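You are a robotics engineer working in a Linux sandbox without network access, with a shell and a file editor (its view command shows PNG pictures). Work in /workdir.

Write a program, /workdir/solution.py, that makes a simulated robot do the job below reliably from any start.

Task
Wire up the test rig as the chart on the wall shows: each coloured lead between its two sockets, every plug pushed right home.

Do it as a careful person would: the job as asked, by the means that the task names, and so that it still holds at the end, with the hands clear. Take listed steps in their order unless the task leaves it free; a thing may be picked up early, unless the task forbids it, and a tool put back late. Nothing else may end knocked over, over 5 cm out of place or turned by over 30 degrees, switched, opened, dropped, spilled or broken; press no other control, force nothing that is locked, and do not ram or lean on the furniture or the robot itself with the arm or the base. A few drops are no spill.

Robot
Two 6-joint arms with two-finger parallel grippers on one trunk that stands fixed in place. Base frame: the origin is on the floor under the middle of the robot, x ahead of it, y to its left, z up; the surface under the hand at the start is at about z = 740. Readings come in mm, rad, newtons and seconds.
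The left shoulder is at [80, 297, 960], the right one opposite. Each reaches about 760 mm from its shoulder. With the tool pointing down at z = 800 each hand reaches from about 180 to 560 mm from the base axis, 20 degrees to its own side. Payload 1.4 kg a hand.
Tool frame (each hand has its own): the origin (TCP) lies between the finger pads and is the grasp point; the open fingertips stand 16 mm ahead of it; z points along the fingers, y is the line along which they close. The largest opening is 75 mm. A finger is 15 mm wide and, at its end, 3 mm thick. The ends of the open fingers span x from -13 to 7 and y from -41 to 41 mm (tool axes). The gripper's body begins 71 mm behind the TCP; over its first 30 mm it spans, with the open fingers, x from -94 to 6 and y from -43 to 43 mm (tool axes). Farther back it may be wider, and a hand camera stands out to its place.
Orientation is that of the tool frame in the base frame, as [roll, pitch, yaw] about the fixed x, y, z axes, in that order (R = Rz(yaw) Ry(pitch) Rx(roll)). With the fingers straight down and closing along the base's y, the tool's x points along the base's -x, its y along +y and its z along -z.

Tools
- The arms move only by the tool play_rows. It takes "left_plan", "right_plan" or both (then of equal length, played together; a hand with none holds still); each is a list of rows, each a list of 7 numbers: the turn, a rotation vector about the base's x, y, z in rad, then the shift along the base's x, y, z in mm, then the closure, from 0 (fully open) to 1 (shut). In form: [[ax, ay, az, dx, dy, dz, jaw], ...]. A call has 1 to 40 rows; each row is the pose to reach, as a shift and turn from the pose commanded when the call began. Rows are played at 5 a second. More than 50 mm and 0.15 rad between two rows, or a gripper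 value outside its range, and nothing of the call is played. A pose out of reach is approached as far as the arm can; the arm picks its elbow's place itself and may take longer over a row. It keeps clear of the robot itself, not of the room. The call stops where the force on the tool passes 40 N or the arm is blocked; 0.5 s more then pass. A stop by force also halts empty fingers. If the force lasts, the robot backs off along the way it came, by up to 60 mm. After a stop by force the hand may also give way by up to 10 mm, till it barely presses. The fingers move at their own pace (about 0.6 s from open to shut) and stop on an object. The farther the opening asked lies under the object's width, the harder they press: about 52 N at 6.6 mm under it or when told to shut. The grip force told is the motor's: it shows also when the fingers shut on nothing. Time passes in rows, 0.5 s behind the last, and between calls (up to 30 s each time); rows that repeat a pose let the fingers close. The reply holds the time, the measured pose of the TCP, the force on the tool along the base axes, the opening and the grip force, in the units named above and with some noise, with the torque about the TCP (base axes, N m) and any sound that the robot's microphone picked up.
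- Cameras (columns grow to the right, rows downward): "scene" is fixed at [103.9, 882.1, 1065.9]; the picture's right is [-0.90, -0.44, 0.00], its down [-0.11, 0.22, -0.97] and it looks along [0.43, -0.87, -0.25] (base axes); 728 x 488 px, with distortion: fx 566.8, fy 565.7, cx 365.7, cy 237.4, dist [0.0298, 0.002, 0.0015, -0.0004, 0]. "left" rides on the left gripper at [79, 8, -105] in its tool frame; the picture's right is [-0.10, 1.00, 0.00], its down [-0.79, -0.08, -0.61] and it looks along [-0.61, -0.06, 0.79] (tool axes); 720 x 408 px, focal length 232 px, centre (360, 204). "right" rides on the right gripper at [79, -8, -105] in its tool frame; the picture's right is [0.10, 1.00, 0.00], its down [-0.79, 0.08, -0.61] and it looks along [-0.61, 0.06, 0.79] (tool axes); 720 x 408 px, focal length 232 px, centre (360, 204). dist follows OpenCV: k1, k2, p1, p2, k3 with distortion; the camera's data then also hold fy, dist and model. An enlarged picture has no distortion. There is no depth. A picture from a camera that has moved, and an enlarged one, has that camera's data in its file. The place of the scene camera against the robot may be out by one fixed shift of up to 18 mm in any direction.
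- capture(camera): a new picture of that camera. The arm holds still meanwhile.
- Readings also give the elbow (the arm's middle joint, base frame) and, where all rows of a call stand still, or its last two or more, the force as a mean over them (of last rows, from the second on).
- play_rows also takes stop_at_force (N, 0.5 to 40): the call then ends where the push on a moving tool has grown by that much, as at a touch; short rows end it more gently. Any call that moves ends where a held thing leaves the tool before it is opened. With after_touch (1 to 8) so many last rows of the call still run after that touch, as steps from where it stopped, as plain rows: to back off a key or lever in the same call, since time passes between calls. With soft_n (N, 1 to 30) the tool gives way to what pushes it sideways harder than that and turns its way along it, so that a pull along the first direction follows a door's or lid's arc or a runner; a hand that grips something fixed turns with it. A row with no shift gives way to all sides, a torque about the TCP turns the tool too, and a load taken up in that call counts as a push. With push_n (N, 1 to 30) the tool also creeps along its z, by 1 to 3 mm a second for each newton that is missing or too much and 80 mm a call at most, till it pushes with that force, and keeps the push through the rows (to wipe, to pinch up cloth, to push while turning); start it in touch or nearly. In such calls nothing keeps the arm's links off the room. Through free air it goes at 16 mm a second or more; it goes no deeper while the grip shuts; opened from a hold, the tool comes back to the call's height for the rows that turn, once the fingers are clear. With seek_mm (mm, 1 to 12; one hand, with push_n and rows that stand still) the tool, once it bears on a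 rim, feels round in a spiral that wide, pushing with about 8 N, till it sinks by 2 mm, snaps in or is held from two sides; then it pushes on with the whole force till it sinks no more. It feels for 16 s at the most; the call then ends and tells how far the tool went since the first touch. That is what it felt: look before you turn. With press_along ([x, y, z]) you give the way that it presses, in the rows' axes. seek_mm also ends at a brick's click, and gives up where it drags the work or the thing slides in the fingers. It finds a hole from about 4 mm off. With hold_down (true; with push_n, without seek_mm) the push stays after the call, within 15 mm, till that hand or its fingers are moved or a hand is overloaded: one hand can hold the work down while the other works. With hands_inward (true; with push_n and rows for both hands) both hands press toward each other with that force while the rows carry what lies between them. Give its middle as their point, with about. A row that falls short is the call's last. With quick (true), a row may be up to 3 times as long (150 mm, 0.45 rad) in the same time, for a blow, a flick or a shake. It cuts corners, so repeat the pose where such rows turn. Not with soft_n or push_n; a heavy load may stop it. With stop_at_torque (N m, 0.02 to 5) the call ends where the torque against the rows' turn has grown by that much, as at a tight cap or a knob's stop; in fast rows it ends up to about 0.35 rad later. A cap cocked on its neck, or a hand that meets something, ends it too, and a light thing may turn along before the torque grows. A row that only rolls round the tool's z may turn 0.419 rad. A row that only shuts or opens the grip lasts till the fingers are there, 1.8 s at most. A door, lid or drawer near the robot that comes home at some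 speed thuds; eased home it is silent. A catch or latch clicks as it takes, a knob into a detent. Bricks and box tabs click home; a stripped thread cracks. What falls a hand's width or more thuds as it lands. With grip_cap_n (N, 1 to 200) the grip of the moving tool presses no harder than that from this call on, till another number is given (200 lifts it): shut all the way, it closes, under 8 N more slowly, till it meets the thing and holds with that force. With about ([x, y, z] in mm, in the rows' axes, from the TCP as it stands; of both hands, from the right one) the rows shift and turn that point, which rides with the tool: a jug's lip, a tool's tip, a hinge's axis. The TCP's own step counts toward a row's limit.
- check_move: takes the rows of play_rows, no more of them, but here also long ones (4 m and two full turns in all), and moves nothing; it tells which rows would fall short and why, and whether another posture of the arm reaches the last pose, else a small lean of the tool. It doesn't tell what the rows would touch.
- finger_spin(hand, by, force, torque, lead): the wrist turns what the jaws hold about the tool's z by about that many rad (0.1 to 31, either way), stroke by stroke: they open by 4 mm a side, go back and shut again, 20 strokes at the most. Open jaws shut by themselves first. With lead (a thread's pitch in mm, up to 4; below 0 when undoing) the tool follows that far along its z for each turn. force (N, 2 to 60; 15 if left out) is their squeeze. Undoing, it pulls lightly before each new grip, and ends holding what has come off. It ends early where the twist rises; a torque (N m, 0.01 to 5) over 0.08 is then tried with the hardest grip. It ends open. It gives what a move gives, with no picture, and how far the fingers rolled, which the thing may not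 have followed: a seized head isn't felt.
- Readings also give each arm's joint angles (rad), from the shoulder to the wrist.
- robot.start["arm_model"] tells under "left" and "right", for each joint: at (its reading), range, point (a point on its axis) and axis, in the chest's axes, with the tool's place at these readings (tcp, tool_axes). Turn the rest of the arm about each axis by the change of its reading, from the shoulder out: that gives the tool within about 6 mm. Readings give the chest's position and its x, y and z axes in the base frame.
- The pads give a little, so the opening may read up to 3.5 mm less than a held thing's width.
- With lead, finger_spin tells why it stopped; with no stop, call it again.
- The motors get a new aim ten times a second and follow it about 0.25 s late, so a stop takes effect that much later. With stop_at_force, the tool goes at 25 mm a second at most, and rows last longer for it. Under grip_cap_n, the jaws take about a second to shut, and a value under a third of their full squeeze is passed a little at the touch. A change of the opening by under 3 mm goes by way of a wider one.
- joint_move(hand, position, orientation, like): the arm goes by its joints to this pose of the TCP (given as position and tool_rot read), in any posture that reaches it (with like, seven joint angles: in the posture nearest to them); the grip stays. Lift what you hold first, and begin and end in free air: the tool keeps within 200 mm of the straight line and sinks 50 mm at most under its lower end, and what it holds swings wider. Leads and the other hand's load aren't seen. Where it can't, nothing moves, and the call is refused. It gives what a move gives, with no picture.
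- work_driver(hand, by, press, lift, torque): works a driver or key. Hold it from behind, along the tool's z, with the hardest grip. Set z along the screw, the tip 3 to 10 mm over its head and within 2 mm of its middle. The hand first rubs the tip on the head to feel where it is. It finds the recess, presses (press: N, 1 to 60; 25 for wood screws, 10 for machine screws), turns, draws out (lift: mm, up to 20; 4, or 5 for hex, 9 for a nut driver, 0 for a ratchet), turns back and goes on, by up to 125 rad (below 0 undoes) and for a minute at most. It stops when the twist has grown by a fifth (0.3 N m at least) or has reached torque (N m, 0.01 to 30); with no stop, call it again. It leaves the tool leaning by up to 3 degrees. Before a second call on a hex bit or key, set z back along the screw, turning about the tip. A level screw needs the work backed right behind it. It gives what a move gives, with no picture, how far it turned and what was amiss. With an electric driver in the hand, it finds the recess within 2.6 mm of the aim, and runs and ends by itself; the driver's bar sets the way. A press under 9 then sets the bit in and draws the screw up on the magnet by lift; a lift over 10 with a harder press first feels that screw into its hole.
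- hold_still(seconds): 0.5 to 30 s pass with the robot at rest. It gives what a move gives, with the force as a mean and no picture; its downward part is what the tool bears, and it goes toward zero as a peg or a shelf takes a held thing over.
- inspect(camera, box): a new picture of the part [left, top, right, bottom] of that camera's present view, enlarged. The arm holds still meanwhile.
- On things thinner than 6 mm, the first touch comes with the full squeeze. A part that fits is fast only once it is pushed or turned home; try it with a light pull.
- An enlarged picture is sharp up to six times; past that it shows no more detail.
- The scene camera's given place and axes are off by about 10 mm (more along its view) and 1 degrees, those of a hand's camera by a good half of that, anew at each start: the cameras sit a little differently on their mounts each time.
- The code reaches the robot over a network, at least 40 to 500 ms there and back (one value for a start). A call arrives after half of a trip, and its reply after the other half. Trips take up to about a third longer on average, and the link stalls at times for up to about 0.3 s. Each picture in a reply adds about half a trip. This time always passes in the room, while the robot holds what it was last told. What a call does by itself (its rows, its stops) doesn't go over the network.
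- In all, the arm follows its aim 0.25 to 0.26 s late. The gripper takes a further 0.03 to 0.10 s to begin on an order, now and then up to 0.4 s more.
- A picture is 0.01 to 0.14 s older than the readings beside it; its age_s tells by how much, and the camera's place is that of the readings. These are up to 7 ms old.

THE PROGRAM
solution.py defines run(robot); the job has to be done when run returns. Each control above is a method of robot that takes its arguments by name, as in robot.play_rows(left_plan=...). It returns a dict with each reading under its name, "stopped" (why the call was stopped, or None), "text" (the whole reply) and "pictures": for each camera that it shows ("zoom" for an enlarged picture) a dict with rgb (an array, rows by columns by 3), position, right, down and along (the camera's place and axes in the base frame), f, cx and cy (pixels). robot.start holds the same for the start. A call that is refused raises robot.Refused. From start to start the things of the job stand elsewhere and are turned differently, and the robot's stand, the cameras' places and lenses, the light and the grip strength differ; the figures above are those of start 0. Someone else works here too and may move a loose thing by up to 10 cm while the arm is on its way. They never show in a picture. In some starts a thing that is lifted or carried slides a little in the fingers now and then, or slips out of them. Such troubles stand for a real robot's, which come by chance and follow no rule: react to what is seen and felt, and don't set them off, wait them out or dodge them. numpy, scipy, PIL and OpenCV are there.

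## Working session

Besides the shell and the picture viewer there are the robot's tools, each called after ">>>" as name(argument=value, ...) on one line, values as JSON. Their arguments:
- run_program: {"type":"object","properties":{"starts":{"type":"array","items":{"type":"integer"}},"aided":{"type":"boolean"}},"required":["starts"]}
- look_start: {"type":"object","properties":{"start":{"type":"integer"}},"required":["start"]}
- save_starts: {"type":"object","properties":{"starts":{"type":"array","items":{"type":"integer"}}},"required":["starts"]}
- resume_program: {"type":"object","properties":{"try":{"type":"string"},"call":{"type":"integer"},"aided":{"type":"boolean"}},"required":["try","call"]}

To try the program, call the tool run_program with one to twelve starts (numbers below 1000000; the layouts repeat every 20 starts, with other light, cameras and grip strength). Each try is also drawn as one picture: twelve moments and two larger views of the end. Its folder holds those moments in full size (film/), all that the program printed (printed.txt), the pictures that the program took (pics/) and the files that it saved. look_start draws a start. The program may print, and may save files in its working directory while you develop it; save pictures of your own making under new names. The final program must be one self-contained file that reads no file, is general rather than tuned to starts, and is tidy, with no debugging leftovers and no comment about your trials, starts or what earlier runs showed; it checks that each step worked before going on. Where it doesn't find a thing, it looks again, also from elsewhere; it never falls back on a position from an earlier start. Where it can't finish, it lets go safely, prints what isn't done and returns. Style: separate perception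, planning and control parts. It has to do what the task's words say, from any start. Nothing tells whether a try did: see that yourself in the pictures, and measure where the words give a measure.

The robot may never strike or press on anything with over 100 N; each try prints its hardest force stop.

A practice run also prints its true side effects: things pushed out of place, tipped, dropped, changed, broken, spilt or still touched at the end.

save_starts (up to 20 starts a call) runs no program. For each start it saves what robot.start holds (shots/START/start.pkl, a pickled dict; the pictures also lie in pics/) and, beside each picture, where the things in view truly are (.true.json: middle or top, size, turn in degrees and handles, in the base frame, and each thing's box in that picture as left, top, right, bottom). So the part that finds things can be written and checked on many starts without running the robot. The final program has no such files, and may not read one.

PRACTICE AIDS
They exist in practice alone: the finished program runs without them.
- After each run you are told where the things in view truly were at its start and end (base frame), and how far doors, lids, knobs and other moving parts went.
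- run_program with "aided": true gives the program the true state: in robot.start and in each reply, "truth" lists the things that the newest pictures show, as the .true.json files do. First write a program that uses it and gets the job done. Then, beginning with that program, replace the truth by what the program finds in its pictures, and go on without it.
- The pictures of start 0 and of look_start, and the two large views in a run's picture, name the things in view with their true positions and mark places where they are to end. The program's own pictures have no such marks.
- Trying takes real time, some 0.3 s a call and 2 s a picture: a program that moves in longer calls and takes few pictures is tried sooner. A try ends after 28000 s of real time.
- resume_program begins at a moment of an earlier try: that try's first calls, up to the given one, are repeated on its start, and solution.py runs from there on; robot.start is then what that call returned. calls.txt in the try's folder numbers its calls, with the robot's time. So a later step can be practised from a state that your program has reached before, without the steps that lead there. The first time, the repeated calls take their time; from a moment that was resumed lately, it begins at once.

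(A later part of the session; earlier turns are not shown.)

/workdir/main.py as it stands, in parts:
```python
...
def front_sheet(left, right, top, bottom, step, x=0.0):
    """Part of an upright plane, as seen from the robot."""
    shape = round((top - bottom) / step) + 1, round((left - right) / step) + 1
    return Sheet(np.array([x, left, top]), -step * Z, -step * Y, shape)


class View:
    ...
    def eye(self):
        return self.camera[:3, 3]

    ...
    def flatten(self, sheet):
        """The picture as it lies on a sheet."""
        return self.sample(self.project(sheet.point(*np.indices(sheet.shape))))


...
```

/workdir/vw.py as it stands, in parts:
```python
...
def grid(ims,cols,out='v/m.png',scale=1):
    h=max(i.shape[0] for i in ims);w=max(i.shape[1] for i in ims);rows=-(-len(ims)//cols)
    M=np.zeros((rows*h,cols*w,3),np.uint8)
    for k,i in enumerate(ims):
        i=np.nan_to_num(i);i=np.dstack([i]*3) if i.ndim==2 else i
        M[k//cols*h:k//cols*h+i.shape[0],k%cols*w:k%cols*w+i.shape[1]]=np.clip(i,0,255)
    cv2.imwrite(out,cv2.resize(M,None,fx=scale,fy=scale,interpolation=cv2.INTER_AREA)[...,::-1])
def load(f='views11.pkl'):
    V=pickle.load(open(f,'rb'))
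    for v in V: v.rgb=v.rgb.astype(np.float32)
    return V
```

```bash
cd /workdir && cat src/f_arm.py src/g_job.py && cat exp.py devlib.py vw.py
```

```text
# ----------------------------------------------------------------------------------------------
# Control: one arm
# ----------------------------------------------------------------------------------------------

FINGERS_DOWN = np.diag([-1.0, 1.0, -1.0])


def hand_pose(position, yaw, tilt):
    """A tool pose whose fingers point down, tilted forward and then turned about the vertical."""
    return pose(turn(Z * yaw) @ turn(-Y * tilt) @ FINGERS_DOWN, position)


def given_camera(picture):
    axes = np.transpose([picture["right"], picture["down"], picture["along"]])
    return pose(Rotation.from_matrix(axes).as_matrix(), picture["position"])


class Friction:
    """How far each joint's command has to lead for the joint to move: bias + band * direction."""

    def __init__(self):
        self.state = np.c_[np.zeros(6), np.radians([0.4, 1.2, 1.2, 0.9, 0.7, 0.9])]
        self.covariance = np.tile(np.diag(np.radians([0.5, 0.3]) ** 2), (6, 1, 1))

    def lead(self, direction):
        return self.state[:, 0] + self.state[:, 1] * direction

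    def forget(self, bias, band):
        self.covariance[:, 0, 0] += bias ** 2
        self.covariance[:, 1, 1] += band ** 2

    def learn(self, direction, lead):
        for j in np.flatnonzero(np.abs(direction) == 1):
            seen = np.array([1.0, direction[j]])
            gain = self.covariance[j] @ seen / (seen @ self.covariance[j] @ seen + np.radians(0.07) ** 2)
            self.state[j] += gain * (lead[j] - self.state[j] @ seen)
            self.covariance[j] -= np.outer(gain, seen @ self.covariance[j])
        self.state[:, 1] = np.clip(self.state[:, 1], 0.002, 0.06)


class Arm:
    """Moves a hand to poses in the rig frame, and takes its pictures."""

    END = (3.0, 0.8)
    STIFFNESS = np.array([80.0, 80.0, 80.0, 10.0, 10.0, 10.0]) * 1000      # N mm per rad

    def __init__(self, robot, side):
        self.robot, self.side = robot, side
        self.chain = Chain(robot.start, side)
        self.friction = Friction()
        self.command = self.read(robot.start)
        self.jaw = 0.0
        self.given_mount = inverse(self.command) @ given_camera(robot.start["pictures"][side])
        self.calibration = Calibration(self.chain, self.given_mount)

    def read(self, reply):
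        """Take in a reply's readings; returns the tool's pose as read."""
        def reading(name):
            return np.array(reply[f"{self.side}_{name}"], float)

        tool = pose(Rotation.from_euler("xyz", reading("tool_rot")).as_matrix(), reading("position"))
        self.joints = self.refine(tool, reading("joint angles")[Chain.JOINTS])
        self.opening, self.force = float(reading("grip_width")), reading("contact_force")
        return tool

    def refine(self, tool, joints):
        """The joint angles that belong to a read pose, which is finer than their own readings."""
        exact = self.chain.solve(tool, joints)
        return joints if exact is None or np.abs(exact - joints).max() > 0.1 else exact

    @property
    def tool(self):
        return self.calibration.tool(self.joints)

    def snap(self, box=None):
        """A picture from the hand's camera, placed as well as the calibration can tell."""
        if box is None:
            picture = self.robot.capture(camera=self.side)["pictures"][self.side]
        else:
            picture = self.robot.inspect(camera=self.side, box=[int(round(v)) for v in box])["pictures"]["zoom"]
        self.calibration.moved_to(self.joints)
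        view = View(picture, self.calibration.mount())
        view.hidden = cover(view, finger_parts(self.opening) + [PALM], picture["f"] / 100)
        view.camera = self.calibration.camera(self.joints)
        return view

    def path(self, goals, pace):
        """Joint angles, one set a row, along straight lines through the goals; it ends gently."""
        stops = [self.tool] + list(goals)
        steps = [difference(b, a) for a, b in zip(stops, stops[1:])]
        lengths = np.cumsum([0] + [max(np.linalg.norm(s[:3]), 330 * np.linalg.norm(s[3:]), 1e-3) for s in steps])
        left, places = 0.0, []
        while left < lengths[-1]:
            places.append(lengths[-1] - left)
            left += min(pace, self.END[0] + self.END[1] * left)
        path, joints = [], self.joints
        for place in places[::-1]:
            i = min(np.searchsorted(lengths, place), len(steps)) - 1
            goal = nudged(stops[i], steps[i] * (place - lengths[i]) / (lengths[i + 1] - lengths[i]))
            joints = self.calibration.joints_for(goal, joints)
            if joints is None or self.chain.slack(joints) < 0.0:
                raise Trouble(f"the {self.side} arm does not reach {goal[:3, 3].round()}")
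            path.append(joints)
        return path

    def play(self, aims, jaws, **options):
        """Send the joints' aims as rows. Returns why the arm stopped, or None."""
        poses, last = [], self.command
        for aim, jaw in zip(aims, jaws):
            goal = self.chain.forward(aim)[0]
            step = difference(goal, last)
            parts = int(max(np.linalg.norm(step[:3]) / 49, np.linalg.norm(step[3:]) / 0.147)) + 1
            poses += [(nudged(last, step * (k + 1) / parts), jaw) for k in range(parts)]
            last = goal
        for first in range(0, len(poses), 40):
            batch = poses[first:first + 40]
            rows = [[*np.roll(difference(goal, self.command), 3).tolist(), float(jaw)] for goal, jaw in batch]
            reply = self.robot.play_rows(**{f"{self.side}_plan": rows}, **options)
            self.command, self.jaw = batch[-1]
            tool = self.read(reply)
            if reply["stopped"]:
                self.command = tool
                self.friction.forget(0.03, 0.0)
                return reply["stopped"]
        return None

    def aim(self):
        return self.refine(self.command, self.joints)

    def move(self, *goals, pace=30.0, opening=None, free=True, **options):
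        """Go through the goals, leading each joint by what its friction needs."""
        path = self.path(goals, pace)
        direction, before, aims = np.zeros(6), self.joints, []
        for joints in path:
            turning = np.abs(joints - before) > 2e-4
            direction = np.where(turning, np.sign(joints - before), direction)
            before = np.where(turning, joints, before)
            aims.append(joints + self.friction.lead(direction))
        aims.append(aims[-1])
        travel = np.abs(path[-1] - self.joints).max()
        jaw = self.jaw if opening is None else 1 - opening / FULL_OPENING
        stopped = self.play(aims, [jaw] * len(aims), **options)
        self.friction.forget(0.0005 + 0.008 * min(travel, 0.5), 0.0005)
        if free and not stopped:
            self.friction.learn(direction, self.aim() - self.joints)
        return stopped

    def grip(self, opening, rows=2, **options):
        aim = self.joints + self.friction.lead(0)
        return self.play([aim] * rows, [1 - opening / FULL_OPENING] * rows, **options)


# ----------------------------------------------------------------------------------------------
# Control: the job
# ----------------------------------------------------------------------------------------------

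TILT = np.radians(36.0)
TIP_BOX = (240, 130, 480, 266)


def locate(arm, view, panel, keep=True):
    """Put a picture's camera right by the print on the rig. Returns how many patches fit."""
    expected = view.camera
    for reach in (15.0, 3.0):
        marks = panel.marks(view, reach)
        if len(marks.points) < 8:
            view.camera = expected
            return 0
        arm.calibration.take_rig(view, marks, keep and reach < 5)
    return int((np.abs(marks.misses(view)) < 4).sum()) // 2


def locate_by_shape(arm, view, panel):
    """Fit the camera to rings and edges; remember the print if they fit well."""
    arm.calibration.take_rig(view, ring_marks(view), keep=False)
    rings = ring_marks(view)
    arm.calibration.take_rig(view, rings + edge_marks(view), keep=False)
    if (np.abs(rings.misses(view)) < 3).sum() < max(10, 0.8 * len(rings.points)):
        return False
    arm.calibration.take_rig(view, rings + edge_marks(view))
    panel.learn(view)
    return True


def survey(arm, panel):
    """Calibrate the hand's camera on its fingers and the arm on the rig."""
    calibration = arm.calibration
    side = 1 if arm.side == "left" else -1

    def base(x, y, z, yaw, tilt):
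        return inverse(calibration.rig()) @ hand_pose((x, y, z), np.radians(yaw), np.radians(tilt))

    tips = []
    for goal in (base(300, 280 * side, 950, 0, 0), base(400, 240 * side, 930, 0, 55), base(330, 200 * side, 930, 0, -5)):
        arm.move(goal, pace=45)
        view = arm.snap(TIP_BOX)
        view.camera, view.hidden[:] = calibration.given_mount, False
        tips.append(view)
        marks = fingertip_marks(tips) if len(tips) > 1 else None
        if marks:
            calibration.take_fingertips(view, marks)
            break
    else:
        raise Trouble("no fingertips")
    arm.move(base(370, 40 + 170 * side, 890, 0, 32), pace=45)
    view = arm.snap()
    view.camera = calibration.rig() @ view.camera
    marks = find_socket_row(view)
    calibration.state[1] = np.median(view.hit(marks.pixels, 0, calibration.state[0])[:, 1] - marks.points[:, 1])
    calibration.take_rig(view, marks, keep=False)
    locate_by_shape(arm, view, panel)
    panel.learn(view)
    for y, z, yaw, tilt in ((170, 110, 0, 36), (-10, 75, 0, 36)) if side > 0 else ((-170, 110, 0, 36), (-340, 75, 0, 36)):
        arm.move(hand_pose((-90, y, z), np.radians(yaw), np.radians(tilt)))
        view = arm.snap()
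        locate_by_shape(arm, view, panel)
        panel.learn(view)


import sys; sys.path.insert(0,'/workdir')
from devlib import Log,keep,restore
from main import *
np.set_printoptions(precision=2,suppress=True,linewidth=200)
T=np.radians(40)
class E:
    def __init__(s,robot,ck,colour='white'):
        s.robot=Log(robot);s.L,s.panel=restore(ck,s.robot)[:2];s.colour=colour
    def rep(s,t):
        L=s.L;tr=[(x['centre'],x.get('yaw'),x.get('tilt')) for x in s.robot.last.get('truth',[]) if s.colour in x['name'] and 'plug' in x['name'] and x['centre'][2]>755]
        print(t,s.robot.n,L.tool[:3,3],np.degrees(difference(L.tool,hand_pose((0,0,0),0,T))[3:]),'F',L.force,'w',L.opening,tr)
    def look(s,t):
        v=s.L.snap();n=locate(s.L,v,s.panel);s.rep(t+' vis%d'%n);return v
    def raw(s,rows,**kw):
        L=s.L;r=s.robot.play_rows(**{L.side+'_plan':[[*map(float,x),L.jaw] for x in rows]},**kw)
        L.read(r);print('  >',r['time_s'],r['stopped'],'|',r['text'].split('time_s')[0].strip(),'|',[l for l in r['text'].split('\n') if not l.startswith(('left','right','chest','time'))][1:]);return r
    def push(s,goals,forces):
        L=s.L;aims=[];K=np.array([80,80,80,10,10,10.])*1000;q=L.joints;d=np.zeros(6)
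        for g,F in zip(goals,forces):
            q1=L.calibration.joints_for(g,q);J=L.chain.forward(q1)[1]
            f=L.calibration.rig()[:3,0]*F;w=np.r_[f,np.cross([0,0,-11.6],f)]
            d=np.where(np.abs(q1-q)>2e-4,np.sign(q1-q),d);q=q1
            aims.append(q+L.friction.lead(d)+J.T@w/K)
        return L.play(aims,[L.jaw]*len(aims))
import numpy as np, pickle, time
from scipy.spatial.transform import Rotation as Rot
np.set_printoptions(precision=2,suppress=True,linewidth=200)
DOWN=np.diag([-1.,1,-1])
def ori(yaw,tilt,roll=0):
    return (Rot.from_euler('z',yaw,degrees=True)*Rot.from_euler('x',roll,degrees=True)*Rot.from_euler('y',-tilt,degrees=True)).as_matrix()@DOWN
class Log:
    """wraps robot, logs all replies (without pixels)"""
    def __init__(s,robot):
        s.r=robot; s.start=robot.start; s.Refused=robot.Refused; s.n=0; s.log=[s.strip('start',{},robot.start)]; s.last=dict(robot.start)
    def strip(s,name,kw,r):
        d={k:v for k,v in r.items() if k!='pictures'}
        d['pictures']={c:{a:b for a,b in p.items() if a!='rgb'} for c,p in r.get('pictures',{}).items()}
        return dict(n=s.n,name=name,kw=kw,r=d)
    def __getattr__(s,name):
        f=getattr(s.r,name)
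        def g(**kw):
            s.n+=1
            r=f(**kw); s.log.append(s.strip(name,kw,r)); s.last.update({k:v for k,v in r.items() if k!='pictures'}); return r
        return g
    def save(s): pickle.dump(s.log,open('log.pkl','wb'))
class Arm:
    def __init__(s,robot,h):
        s.robot=robot;s.h=h;s.jaw=0.
        s.cp,s.cR=s.p,s.R
    @property
    def p(s): return np.array(s.robot.last[s.h+'_position'])
    @property
    def R(s): return Rot.from_euler('xyz',s.robot.last[s.h+'_tool_rot']).as_matrix()
    @property
    def F(s): return np.array(s.robot.last[s.h+'_contact_force'])
    def rel(s,d,w=(0,0,0),jaw=None,step=35,hold=0,n=None,**kw):
        d=np.array(d,float);w=np.array(w,float)
        if jaw is not None: s.jaw=jaw
        if n is None: n=int(max(1,np.ceil(np.linalg.norm(d)/step),np.ceil(np.linalg.norm(w)/.11)))
        rows=[[*map(float,w*i/n),*map(float,d*i/n),s.jaw] for i in range(1,n+1)]
        rows+=[rows[-1]]*hold
        r=s.robot.play_rows(**{s.h+'_plan':rows},**kw)
        s.cp=s.cp+d;s.cR=Rot.from_rotvec(w).as_matrix()@s.cR
        if r['stopped']: print('stopped',r['stopped'])
        return r
    def cmd(s,p,R,**kw):
        return s.rel(np.array(p)-s.cp,Rot.from_matrix(R@s.cR.T).as_rotvec(),**kw)
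    def go(s,p,R,**kw):
        return s.rel(np.array(p)-s.p,Rot.from_matrix(R@s.R.T).as_rotvec(),**kw)
    def err(s): return s.p-s.cp, np.degrees(Rot.from_matrix(s.R@s.cR.T).as_rotvec())
def both(L,Rr,pl,pr,hold=2):
    D=[(np.array(p,float)-a.cp,Rot.from_matrix(R@a.cR.T).as_rotvec()) for a,(p,R) in ((L,pl),(Rr,pr))]
    n=int(max(max(np.ceil(np.linalg.norm(d)/45),np.ceil(np.linalg.norm(w)/.14),1) for d,w in D))
    pl_={}
    for a,(d,w) in zip((L,Rr),D):
        rows=[[*map(float,w*i/n),*map(float,d*i/n),a.jaw] for i in range(1,n+1)]
        pl_[a.h+'_plan']=rows+[rows[-1]]*hold
        a.cp=a.cp+d;a.cR=Rot.from_rotvec(w).as_matrix()@a.cR
    r=L.robot.play_rows(**pl_)
    if r['stopped']: print('stopped',r['stopped'])

def keep(name,robot,*objs):
    """pickle objs (arms, panel, ...) without the robot"""
    import io
    class P(pickle.Pickler):
        def persistent_id(s,o): return 'robot' if o is robot else None
    with open(name+'.ck','wb') as f: P(f).dump(objs)
    print('CHECKPOINT',name,'call',robot.n)
def restore(path,robot):
    class U(pickle.Unpickler):
        def persistent_load(s,i): return robot
    return U(open(path,'rb')).load()
import pickle,glob,cv2,numpy as np
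from main import *
def views(pat='runs/011*'):
    for r in sorted(glob.glob(pat)):
        out,truth,sl,sr=pickle.load(open(r+'/views.pkl','rb'))
        for kind,side,v,n,tool,ex in out:
            v.rgb=v.rgb.astype(np.float32);v.kind,v.side,v.n,v.tool,v.ex,v.run=kind,side,n,tool,ex,r[-2:];v.truth=truth;yield v
def grid(ims,cols,out='v/m.png',scale=1):
    h=max(i.shape[0] for i in ims);w=max(i.shape[1] for i in ims);rows=-(-len(ims)//cols)
    M=np.zeros((rows*h,cols*w,3),np.uint8)
    for k,i in enumerate(ims):
        i=np.nan_to_num(i);i=np.dstack([i]*3) if i.ndim==2 else i
        M[k//cols*h:k//cols*h+i.shape[0],k%cols*w:k%cols*w+i.shape[1]]=np.clip(i,0,255)
    cv2.imwrite(out,cv2.resize(M,None,fx=scale,fy=scale,interpolation=cv2.INTER_AREA)[...,::-1])
def load(f='views11.pkl'):
    V=pickle.load(open(f,'rb'))
    for v in V: v.rgb=v.rgb.astype(np.float32)
    return V
```

```bash
cd /workdir && cat solution.py mkviews.py t4.py t6.py t7.py rp.py show.py; ls runs; nproc; free -g
```

```text
import sys; sys.path.insert(0,'/workdir')
from exp import *
import pickle
def run(robot):
    robot=Log(robot);out=[];truth={}
    def add(kind,a,v,n,extra=None):
        v.rgb=v.rgb.astype(np.uint8);out.append((kind,a.side,v,n,a.tool,extra))
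        for t in robot.last.get('truth',[]):
            if 'plug' in t['name']: truth[t['name'].split()[0],round(t['centre'][1]/8)]=t
    try:
        L=Arm(robot,'left');R=Arm(robot,'right');panel=Panel()
        for a,s in ((L,1),(R,-1)):
            survey(a,panel)
            for y in ((130,-30) if s>0 else (-330,-170)):
                a.move(hand_pose((-180,y,195),0,np.radians(5)),pace=45);v=a.snap();add('bench',a,v,locate(a,v,panel))
            c=[t for t in truth.values() if s*t['centre'][1]>-40];c.sort(key=lambda t:t['centre'][1])
            for t in c[::3][:3]:
                p=apply(inverse(a.calibration.rig()),t['centre']);yaw=np.radians(t['yaw']+90);p[2]=65
                try: a.move(hand_pose(p-20*heading(yaw),yaw,T),opening=24)
                except Trouble as e: print(e);continue
                v=a.snap();add('close',a,v,locate(a,v,panel),t);v=a.snap((240,50,480,186));add('zoom',a,v,0,t)
            a.move(hand_pose((-150,a.tool[1,3],200),0,T),pace=45)
            if s>0:
                a.move(hand_pose((-110,-40,360),0,np.radians(82)),pace=45);v=a.snap();add('chart',a,v,0);v=a.snap((150,0,570,238));add('chartzoom',a,v,0)
            a.move(inverse(a.calibration.rig())@hand_pose((300,350*s,950),0,.2),pace=45,opening=75)
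    finally:
        pickle.dump((out,list(truth.values()),L.calibration.state,R.calibration.state),open('views.pkl','wb'));robot.save()
from rp import *
import sys
out=[]
for run in sorted(glob.glob('runs/011*')):
    f=Fake(run);panel=Panel();tips={'left':[],'right':[]};k={'left':0,'right':0}
    for a,p,v in f.shots():
        c=a.calibration
        if run.endswith('34') and a.side=='right': continue
        if k[a.side]==0 and p['kind']=='zoom':
            v.camera,v.hidden[:]=c.given_mount,False;tips[a.side].append(v);m=fingertip_marks(tips[a.side]) if len(tips[a.side])>1 else None
            if m: c.take_fingertips(v,m)
            continue
        kind='chart' if p['along'][2]>.2 else 'zoom' if p['kind']=='zoom' else 'bench' if p['along'][2]<-.6 else 'close' if a.opening<50 else 'survey'
        if kind not in('chart','zoom'):
            k[a.side]+=1
            if k[a.side]==1:
                v.camera=c.rig()@v.camera;m=find_socket_row(v)
                c.state[1]=np.median(v.hit(m.pixels,0,c.state[0])[:,1]-m.points[:,1]);c.take_rig(v,m,keep=False)
            if k[a.side]<=3:
                if k[a.side]>1: locate(a,v,panel,False)
                locate_by_shape(a,v,panel)
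            else: locate(a,v,panel)
        v.rgb=v.rgb.astype(np.uint8);v.kind,v.side,v.run,v.tool=kind,a.side,run[-2:],a.tool;v.truth=pickle.load(open(run+'/views.pkl','rb'))[1];v.rig=c.rig();out.append(v)
pickle.dump(out,open('views11.pkl','wb'))
from rp import *
import sys
from vw import grid
def inl(v,m):
    e=np.abs(m.misses(v));return f'{(e<3).sum()}/{len(e)} {np.median(e) if len(e) else 0:.1f}'
for run in sys.argv[1:]:
    f=Fake(run);panel=Panel();tips={'left':[],'right':[]};k={'left':0,'right':0};print(run)
    for a,p,v in f.shots():
        c=a.calibration
        if k[a.side]==0 and p['kind']=='zoom':
            v.camera,v.hidden[:]=c.given_mount,False;tips[a.side].append(v);m=fingertip_marks(tips[a.side]) if len(tips[a.side])>1 else None
            if m: c.take_fingertips(v,m);print(' tips',len(tips[a.side]),c.state[4:7])
            continue
        if p['kind']=='zoom' or p['along'][2]>.2: continue
        k[a.side]+=1;T0=a.tool
        if k[a.side]==1:
            v.camera=c.rig()@v.camera;m=find_socket_row(v)
            c.state[1]=np.median(v.hit(m.pixels,0,c.state[0])[:,1]-m.points[:,1]);c.take_rig(v,m,keep=False)
        if k[a.side]<=3:
            n=locate(a,v,panel,False) if k[a.side]>1 else 0;n=(n,locate_by_shape(a,v,panel))
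        else: n=locate(a,v,panel)
        d=difference(a.tool,T0)
        print(' ',a.side[0],a.tool[:3,3].round(),n,'d',d[:3].round(1),np.degrees(d[3:]).round(1),'ring',inl(v,ring_marks(v)),'edge',inl(v,edge_marks(v)),'panel',inl(v,panel.marks(v,3)))
from vw import *
import time,main
V=load();ims=[]
def draw(v,im,fr,col=(255,0,255)):
    pts,_=outline(v,fr)
    for p in v.project(apply(fr,pts)): cv2.circle(im,tuple(int(round(x*16)) for x in p),8,col,-1,8,4)
    a,b=v.project(apply(fr,[[14,0,0],[27,0,0]]));cv2.circle(im,tuple(int(round(x)) for x in b),2,(0,255,255),-1)
if __name__=='__main__':
  for v in V:
    if v.kind!='bench': continue
    t=time.time();lk=likeness(v);s=''
    for c in COLOURS:
        ps=lying_plugs(v,c,lk[c]);s+=c[:3]+' '+' '.join('%.2f'%p.score for p in ps)+' | '
    print(v.run,v.side[0],round(v.eye[1]),s,round(time.time()-t,1))
  for v in [v for v in V if v.kind=='zoom'][::2]:
    lk=likeness(v);im=v.rgb.copy()
    for c in COLOURS:
        for p in lying_plugs(v,c,lk[c]):
            fr,sh=fit_plug([(v,lk[c])],p.frame,(5,5,1e-3,1e-3,1e-3,.2));draw(v,im,fr)
            cv2.putText(im,'%.2f %.2f'%(p.score,sh),tuple(int(x) for x in v.project(fr[:3,3])+[25,0]),0,.45,(255,255,255))
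    ims.append(im[:330])
  grid(ims[:8],2)
from vw import *
import main
V=load();ims=[]
# orthophotos of top face (z=12) & mid plane for a few near plugs seen from above / side
k=0
for v in V:
    if v.kind not in('close',): continue
    lk=likeness(v)
    for c in ('red','yellow','orange','blue','green'):
        for p in lying_plugs(v,c,lk[c])[:2]:
            d=np.linalg.norm(p.place-v.eye)
            if d<105 and p.score>.85 and len(ims)<16:
                fr,sh=fit_plug([(v,lk[c])],p.frame,(5,5,1e-3,1e-3,1e-3,.2))
                im=v.flatten(Sheet(apply(fr,[36,16,0]),-fr[:3,0]/8,-fr[:3,1]/8,(72*8,32*8)))
                im=np.nan_to_num(im)*1.3
                m=np.nan_to_num(im)
                pts,_=outline(v,fr);h=v.hit(v.project(apply(fr,pts)),2,6);q=apply(inverse(fr),h)
                for x,y,_ in q: cv2.circle(m,(int((16-y)*8),int((36-x)*8)),1,(255,0,255),-1)
                for x in (27,14,-14,-25): cv2.line(m,(0,(36-x)*8),(255,(36-x)*8),(0,255,255))
                ims.append(m)
print(len(ims));grid(ims[:12],6)
"""offline replay of perception"""
import data,pickle,glob,numpy as np,cv2
from main import *
np.set_printoptions(precision=2,suppress=True,linewidth=200)
class Fake:
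    def __init__(s,run):
        s.log,s.pics=data.load(run);s.start=s.log[0]['r'];s.pics=s.pics[3:]
    def capture(s,camera): return {'pictures':{camera:s.cur}}
    def inspect(s,camera,box): return {'pictures':{'zoom':s.cur}}
    def shots(s):
        s.arms={h:Arm(s,h) for h in('left','right')}
        for p in s.pics:
            s.cur=data.rgb(dict(p));a=s.arms[p['cam']];a.read(p['last'])
            yield a,p,a.snap(None if p['kind']!='zoom' else (0,0,1,1))
import sys,data,mont,pickle,glob,os
run='runs/'+sys.argv[1];cols=int(sys.argv[2]);sc=float(sys.argv[3])
log=pickle.load(open(run+'/log.pkl','rb'))
files=sorted(glob.glob(run+'/pics/*.png'),key=lambda f:int(os.path.basename(f).split('_')[0]))
ns=[e['n'] for e in log[1:] for c in e['r']['pictures']]
f=dict(zip(ns,files[len(files)-len(ns):]))
mont.mont([f[int(n)] for n in sys.argv[4:]],cols,'v/m.png',sc)
002_start0
003_start0
004_start1
004_start10
004_start12
004_start17
004_start18
004_start2
004_start3
004_start4
004_start5
004_start9
005_start0
005_start2
006_start0
007_start0
008_start0
009_start0
010_start0
010_start2
010_start3
011_start21
011_start23
011_start26
011_start27
011_start28
011_start31
011_start33
011_start34
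2
               total        used        free      shared  buff/cache   available
Mem:               3           0           3           0           0           3
Swap:              0           0           0
```

View /workdir/start0/pics/000_scene.png

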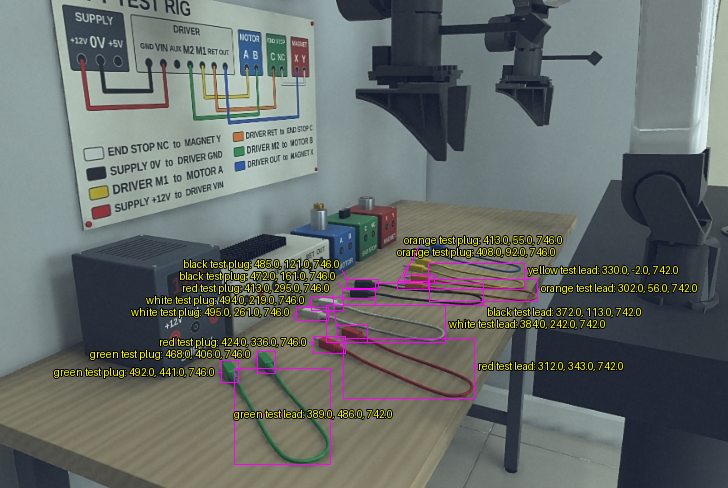

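```bash
cd /workdir && python -c "
from vw import *
V=load()
print([(v.run,v.kind,v.side[0]) for v in V if v.kind in('chart',)])
ch=[v for v in V if v.kind=='chart']
grid([v.rgb for v in ch[:6]],2)
for v in ch: print(v.eye.round(), v.lens[0,0])
b=[v for v in V if v.kind=='bench']
grid([v.rgb for v in b[:8]],2,'v/b.png')
"
```

```text
[('21', 'chart', 'l'), ('21', 'chart', 'l'), ('23', 'chart', 'l'), ('23', 'chart', 'l'), ('26', 'chart', 'l'), ('26', 'chart', 'l'), ('27', 'chart', 'l'), ('27', 'chart', 'l'), ('28', 'chart', 'l'), ('28', 'chart', 'l'), ('31', 'chart', 'l'), ('31', 'chart', 'l'), ('33', 'chart', 'l'), ('33', 'chart', 'l'), ('34', 'chart', 'l'), ('34', 'chart', 'l')]
[-216.  -35.  293.] 232.0
[-216.  -35.  293.] 397.7
[-249.    1.  356.] 232.0
[-249.    1.  356.] 397.7
[-216.  -35.  295.] 232.0
[-216.  -35.  295.] 397.7
[-237.  -34.  292.] 232.0
[-237.  -34.  292.] 397.7
[-230.  -32.  287.] 232.0
[-230.  -32.  287.] 397.7
[-235.  -35.  293.] 232.0
[-235.  -35.  293.] 397.7
[-264.   41.  349.] 232.0
[-264.   41.  349.] 397.7
[-224.  -33.  287.] 232.0
[-224.  -33.  287.] 397.7
```

View /workdir/v/m.png

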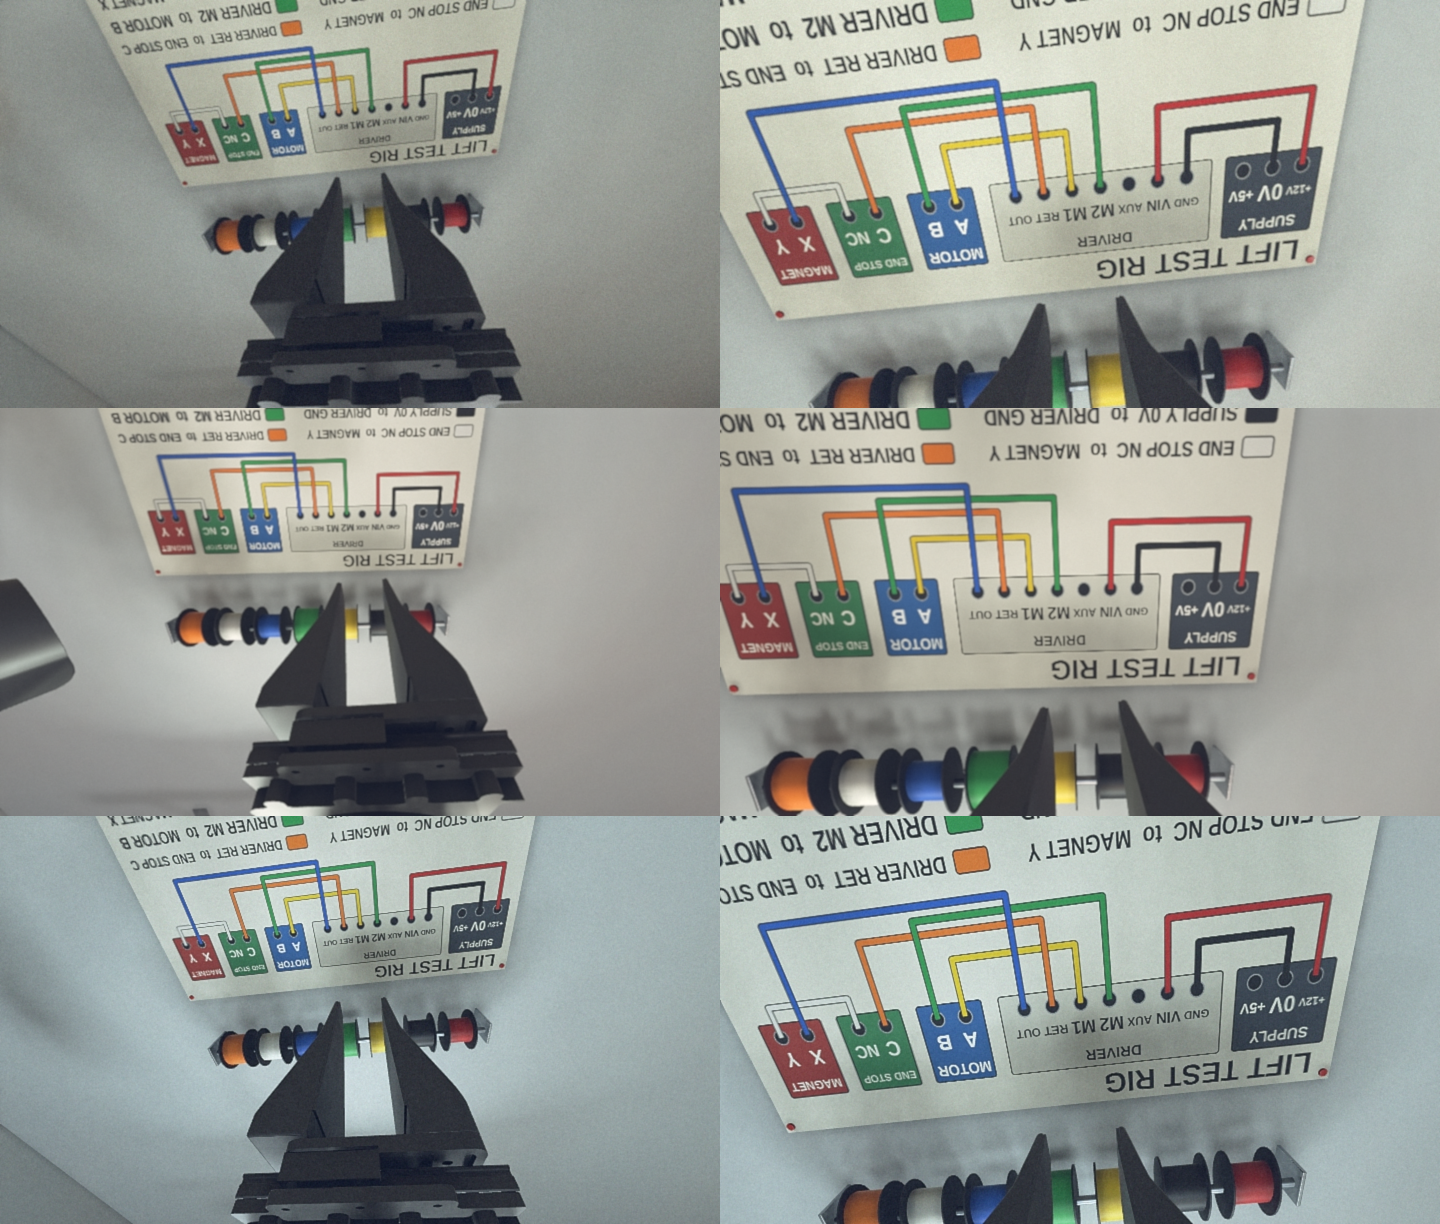

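View /workdir/v/b.png

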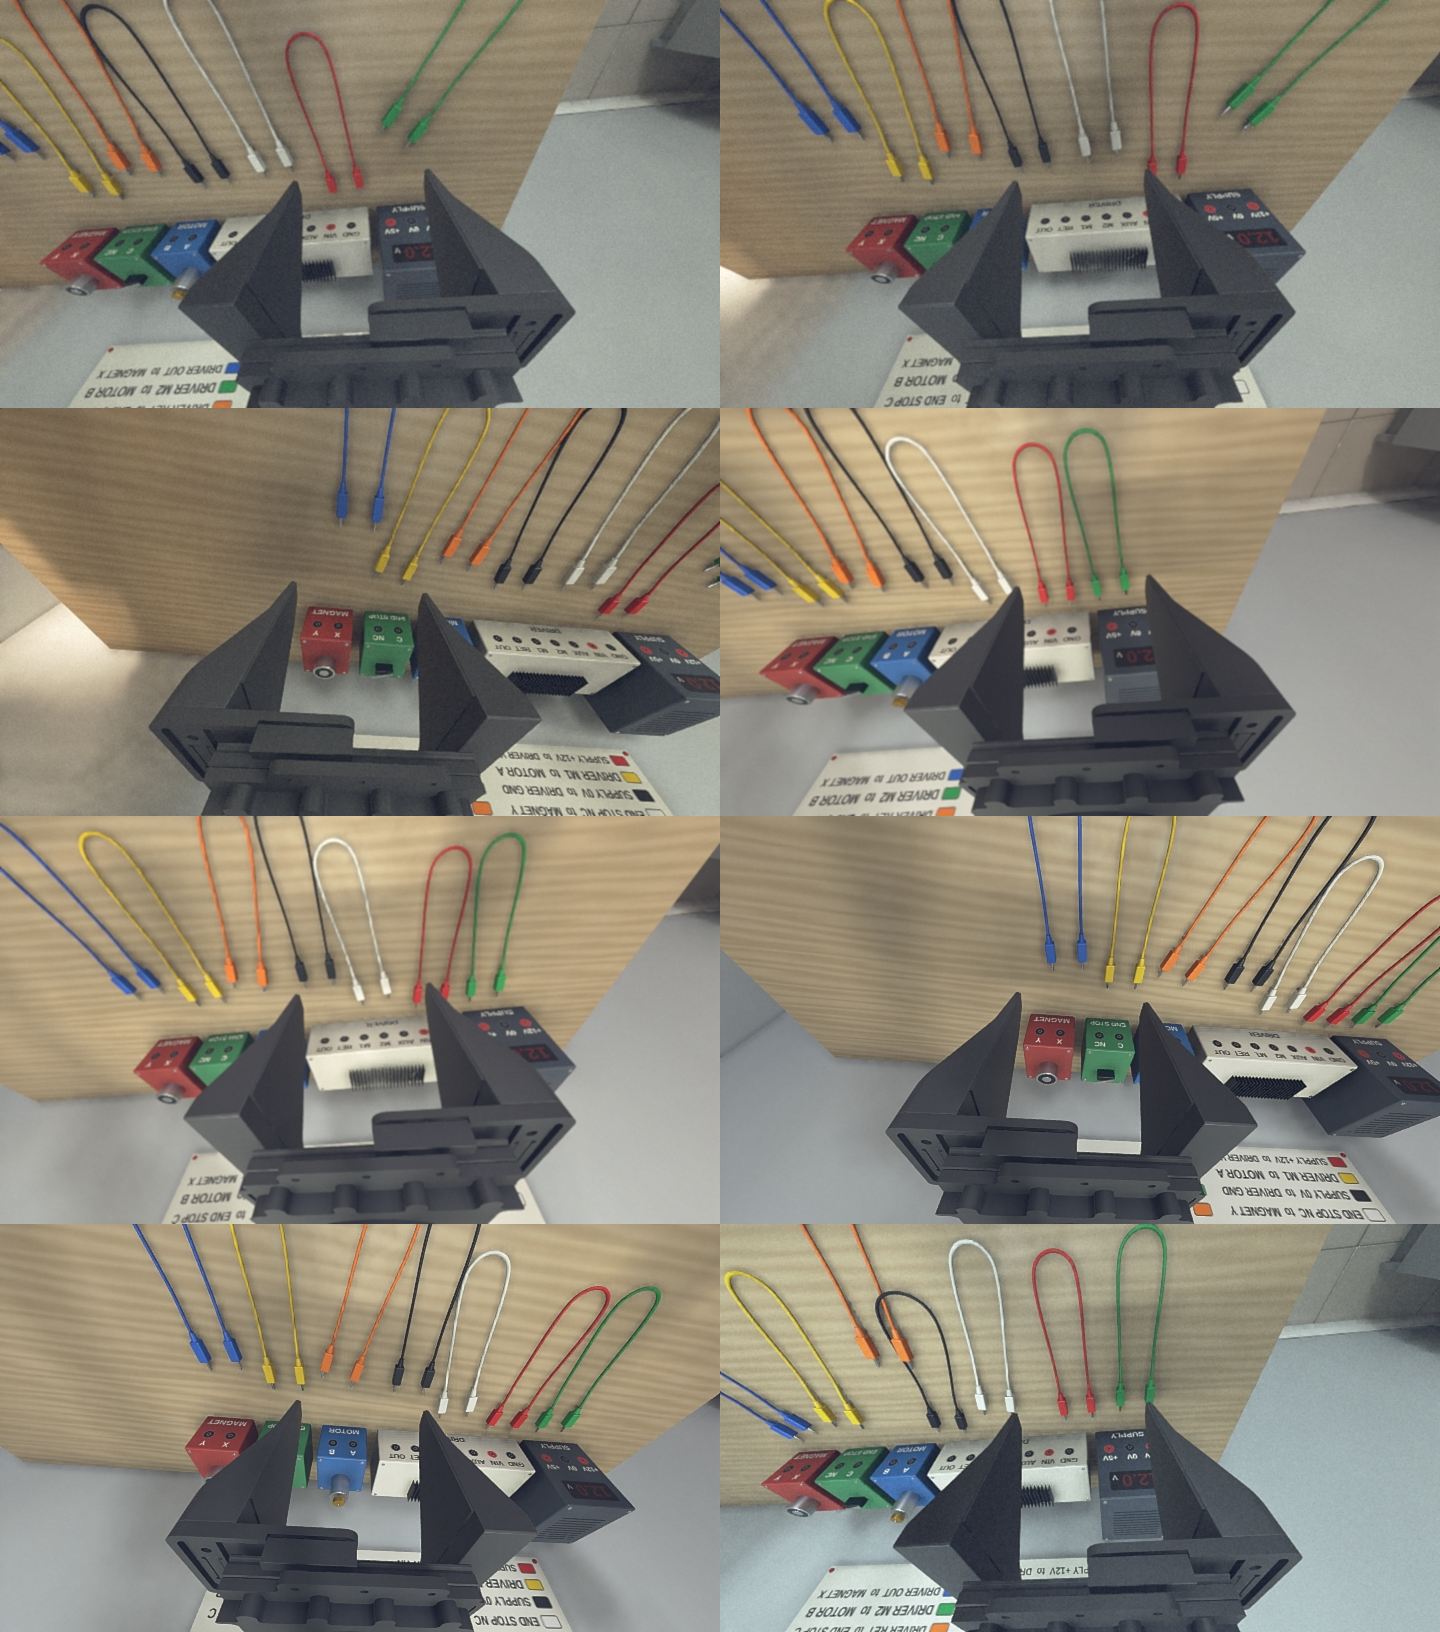

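```bash
cd /workdir && python -c "
from vw import *
V=load()
ch=[v for v in V if v.kind=='chart']
sh=front_sheet(320,-420,560,180,1.0,140)
grid([v.flatten(sh) for v in ch[1::2]],2)
"; python t4.py runs/011_start21 runs/011_start34 | cut -c1-170
```

```text
runs/011_start21
 tips 2 [-2.18 -2.64  4.42]
  l [-178.  -24.  147.] (0, True) d [ -9.6 -82.6  -5.8] [ 0.7  1.9 -0.4] ring 26/26 0.3 edge 136/136 0.5 panel 74/74 0.0
  l [-89. 168. 112.] (23, True) d [-0.1 -4.8  0.4] [-0.5  0.5 -0.1] ring 20/20 0.2 edge 99/100 0.7 panel 56/56 0.0
  l [-88. -13.  79.] (31, True) d [ 1.5  0.6 -0.1] [-0.1  0.2 -0.1] ring 22/22 0.3 edge 135/135 0.6 panel 62/62 0.0
  l [-184.  126.  195.] 27 d [ 1.2 -0.5 -0.4] [-0.1 -0.1 -0.2] ring 20/20 0.4 edge 118/118 0.6 panel 54/54 0.3
  l [-179.  -29.  196.] 31 d [0.5 0.2 0.2] [-0.  -0.1  0.2] ring 22/22 0.2 edge 100/100 0.5 panel 62/62 0.3
  l [-140. -200.   65.] 21 d [ 0.6 -0.5 -1.2] [ 0.2  0.1 -0.1] ring 14/14 0.3 edge 89/89 0.6 panel 42/42 0.2
  l [-110.  -81.   59.] 34 d [-0.8 -2.  -1.4] [-0.1  0.2 -0.3] ring 26/26 0.2 edge 140/140 0.6 panel 68/68 0.2
  l [-68.  72.  69.] 24 d [ 0.1 -0.7  0.8] [-0.1 -0.1  0. ] ring 16/16 0.3 edge 84/86 0.7 panel 48/48 0.2
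 tips 2 [0.06 1.1  3.8 ]
  r [-178. -374.  147.] (0, True) d [ -8.5 -94.9  -4.4] [-0.9  1.1 -0.9] ring 24/24 0.2 edge 131/131 0.4 panel 66/66 0.3
  r [ -91. -168.  114.] (41, True) d [-1.7  0.4  0.3] [-0.3  0.1  0.1] ring 32/32 0.2 edge 140/141 0.7 panel 82/82 0.3
  r [ -90. -339.   69.] (21, True) d [ 0.3  3.3 -0.9] [0.1 0.4 0.2] ring 14/14 0.5 edge 88/88 0.5 panel 42/42 0.0
  r [-178. -332.  196.] 35 d [ 1.4 -0.6  0.5] [-0.4  0.2 -0.4] ring 28/28 0.3 edge 124/124 0.5 panel 70/70 0.3
runs/011_start34
 tips 2 [5.55 3.97 2.83]
  l [-177.  -23.  148.] (0, True) d [ -9.  -81.6  -5.2] [0.3 1.3 3.4] ring 30/30 0.3 edge 146/146 0.5 panel 76/76 0.0
  l [-80. 161. 113.] (25, True) d [ 10.5 -12.2   0.5] [-1.7  2.1 -0.3] ring 24/24 0.3 edge 103/104 0.7 panel 56/56 0.0
  l [-83. -20.  76.] (36, True) d [0.9 1.7 0.3] [ 0.   0.1 -0.1] ring 26/26 0.4 edge 147/147 0.8 panel 74/74 0.0
  l [-170.  126.  198.] 28 d [ 1.5 -1.2 -1.7] [-0.3 -0.2 -0.1] ring 20/20 0.4 edge 121/121 0.6 panel 56/56 0.2
  l [-180.  -33.  197.] 30 d [ 0.8  0.3 -0.7] [ 0.1 -0.1  0.3] ring 22/22 0.4 edge 112/112 0.6 panel 60/60 0.2
  l [ -91. -212.   66.] 26 d [ 0.1  0.3 -1.5] [ 0.4  0.2 -0.3] ring 20/20 0.5 edge 98/98 0.9 panel 52/52 0.2
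  l [-123.  -60.   57.] 34 d [ 0.5 -1.9 -0.6] [-0.2 -0.1 -0.2] ring 24/24 0.5 edge 143/143 0.7 panel 68/68 0.1
  l [-76.  94.  66.] 36 d [ 0.2 -0.2  0.9] [ 0.3 -0.1  0. ] ring 26/26 0.4 edge 143/143 0.8 panel 72/72 0.2
 tips 2 [-1.62  8.53 12.85]
  r [-176. -415.  137.] (0, True) d [  -8.4 -136.2  -16.2] [-3.   4.1  0.6] ring 16/16 0.3 edge 90/90 0.6 panel 22/22 0.4
  r [ -90. -168.  117.] (12, False) d [0. 0. 0.] [0. 0. 0.] ring 22/28 0.4 edge 98/104 1.1 panel 24/24 0.2
  r [ -95. -343.   63.] (8, False) d [0. 0. 0.] [0. 0. 0.] ring 11/16 0.6 edge 62/66 1.1 panel 15/16 0.2
  r [-179. -332.  202.] 10 d [-2.2 -2.4  4.7] [-0.6  1.1 -0.5] ring 20/22 0.5 edge 89/89 0.8 panel 20/20 0.2
```

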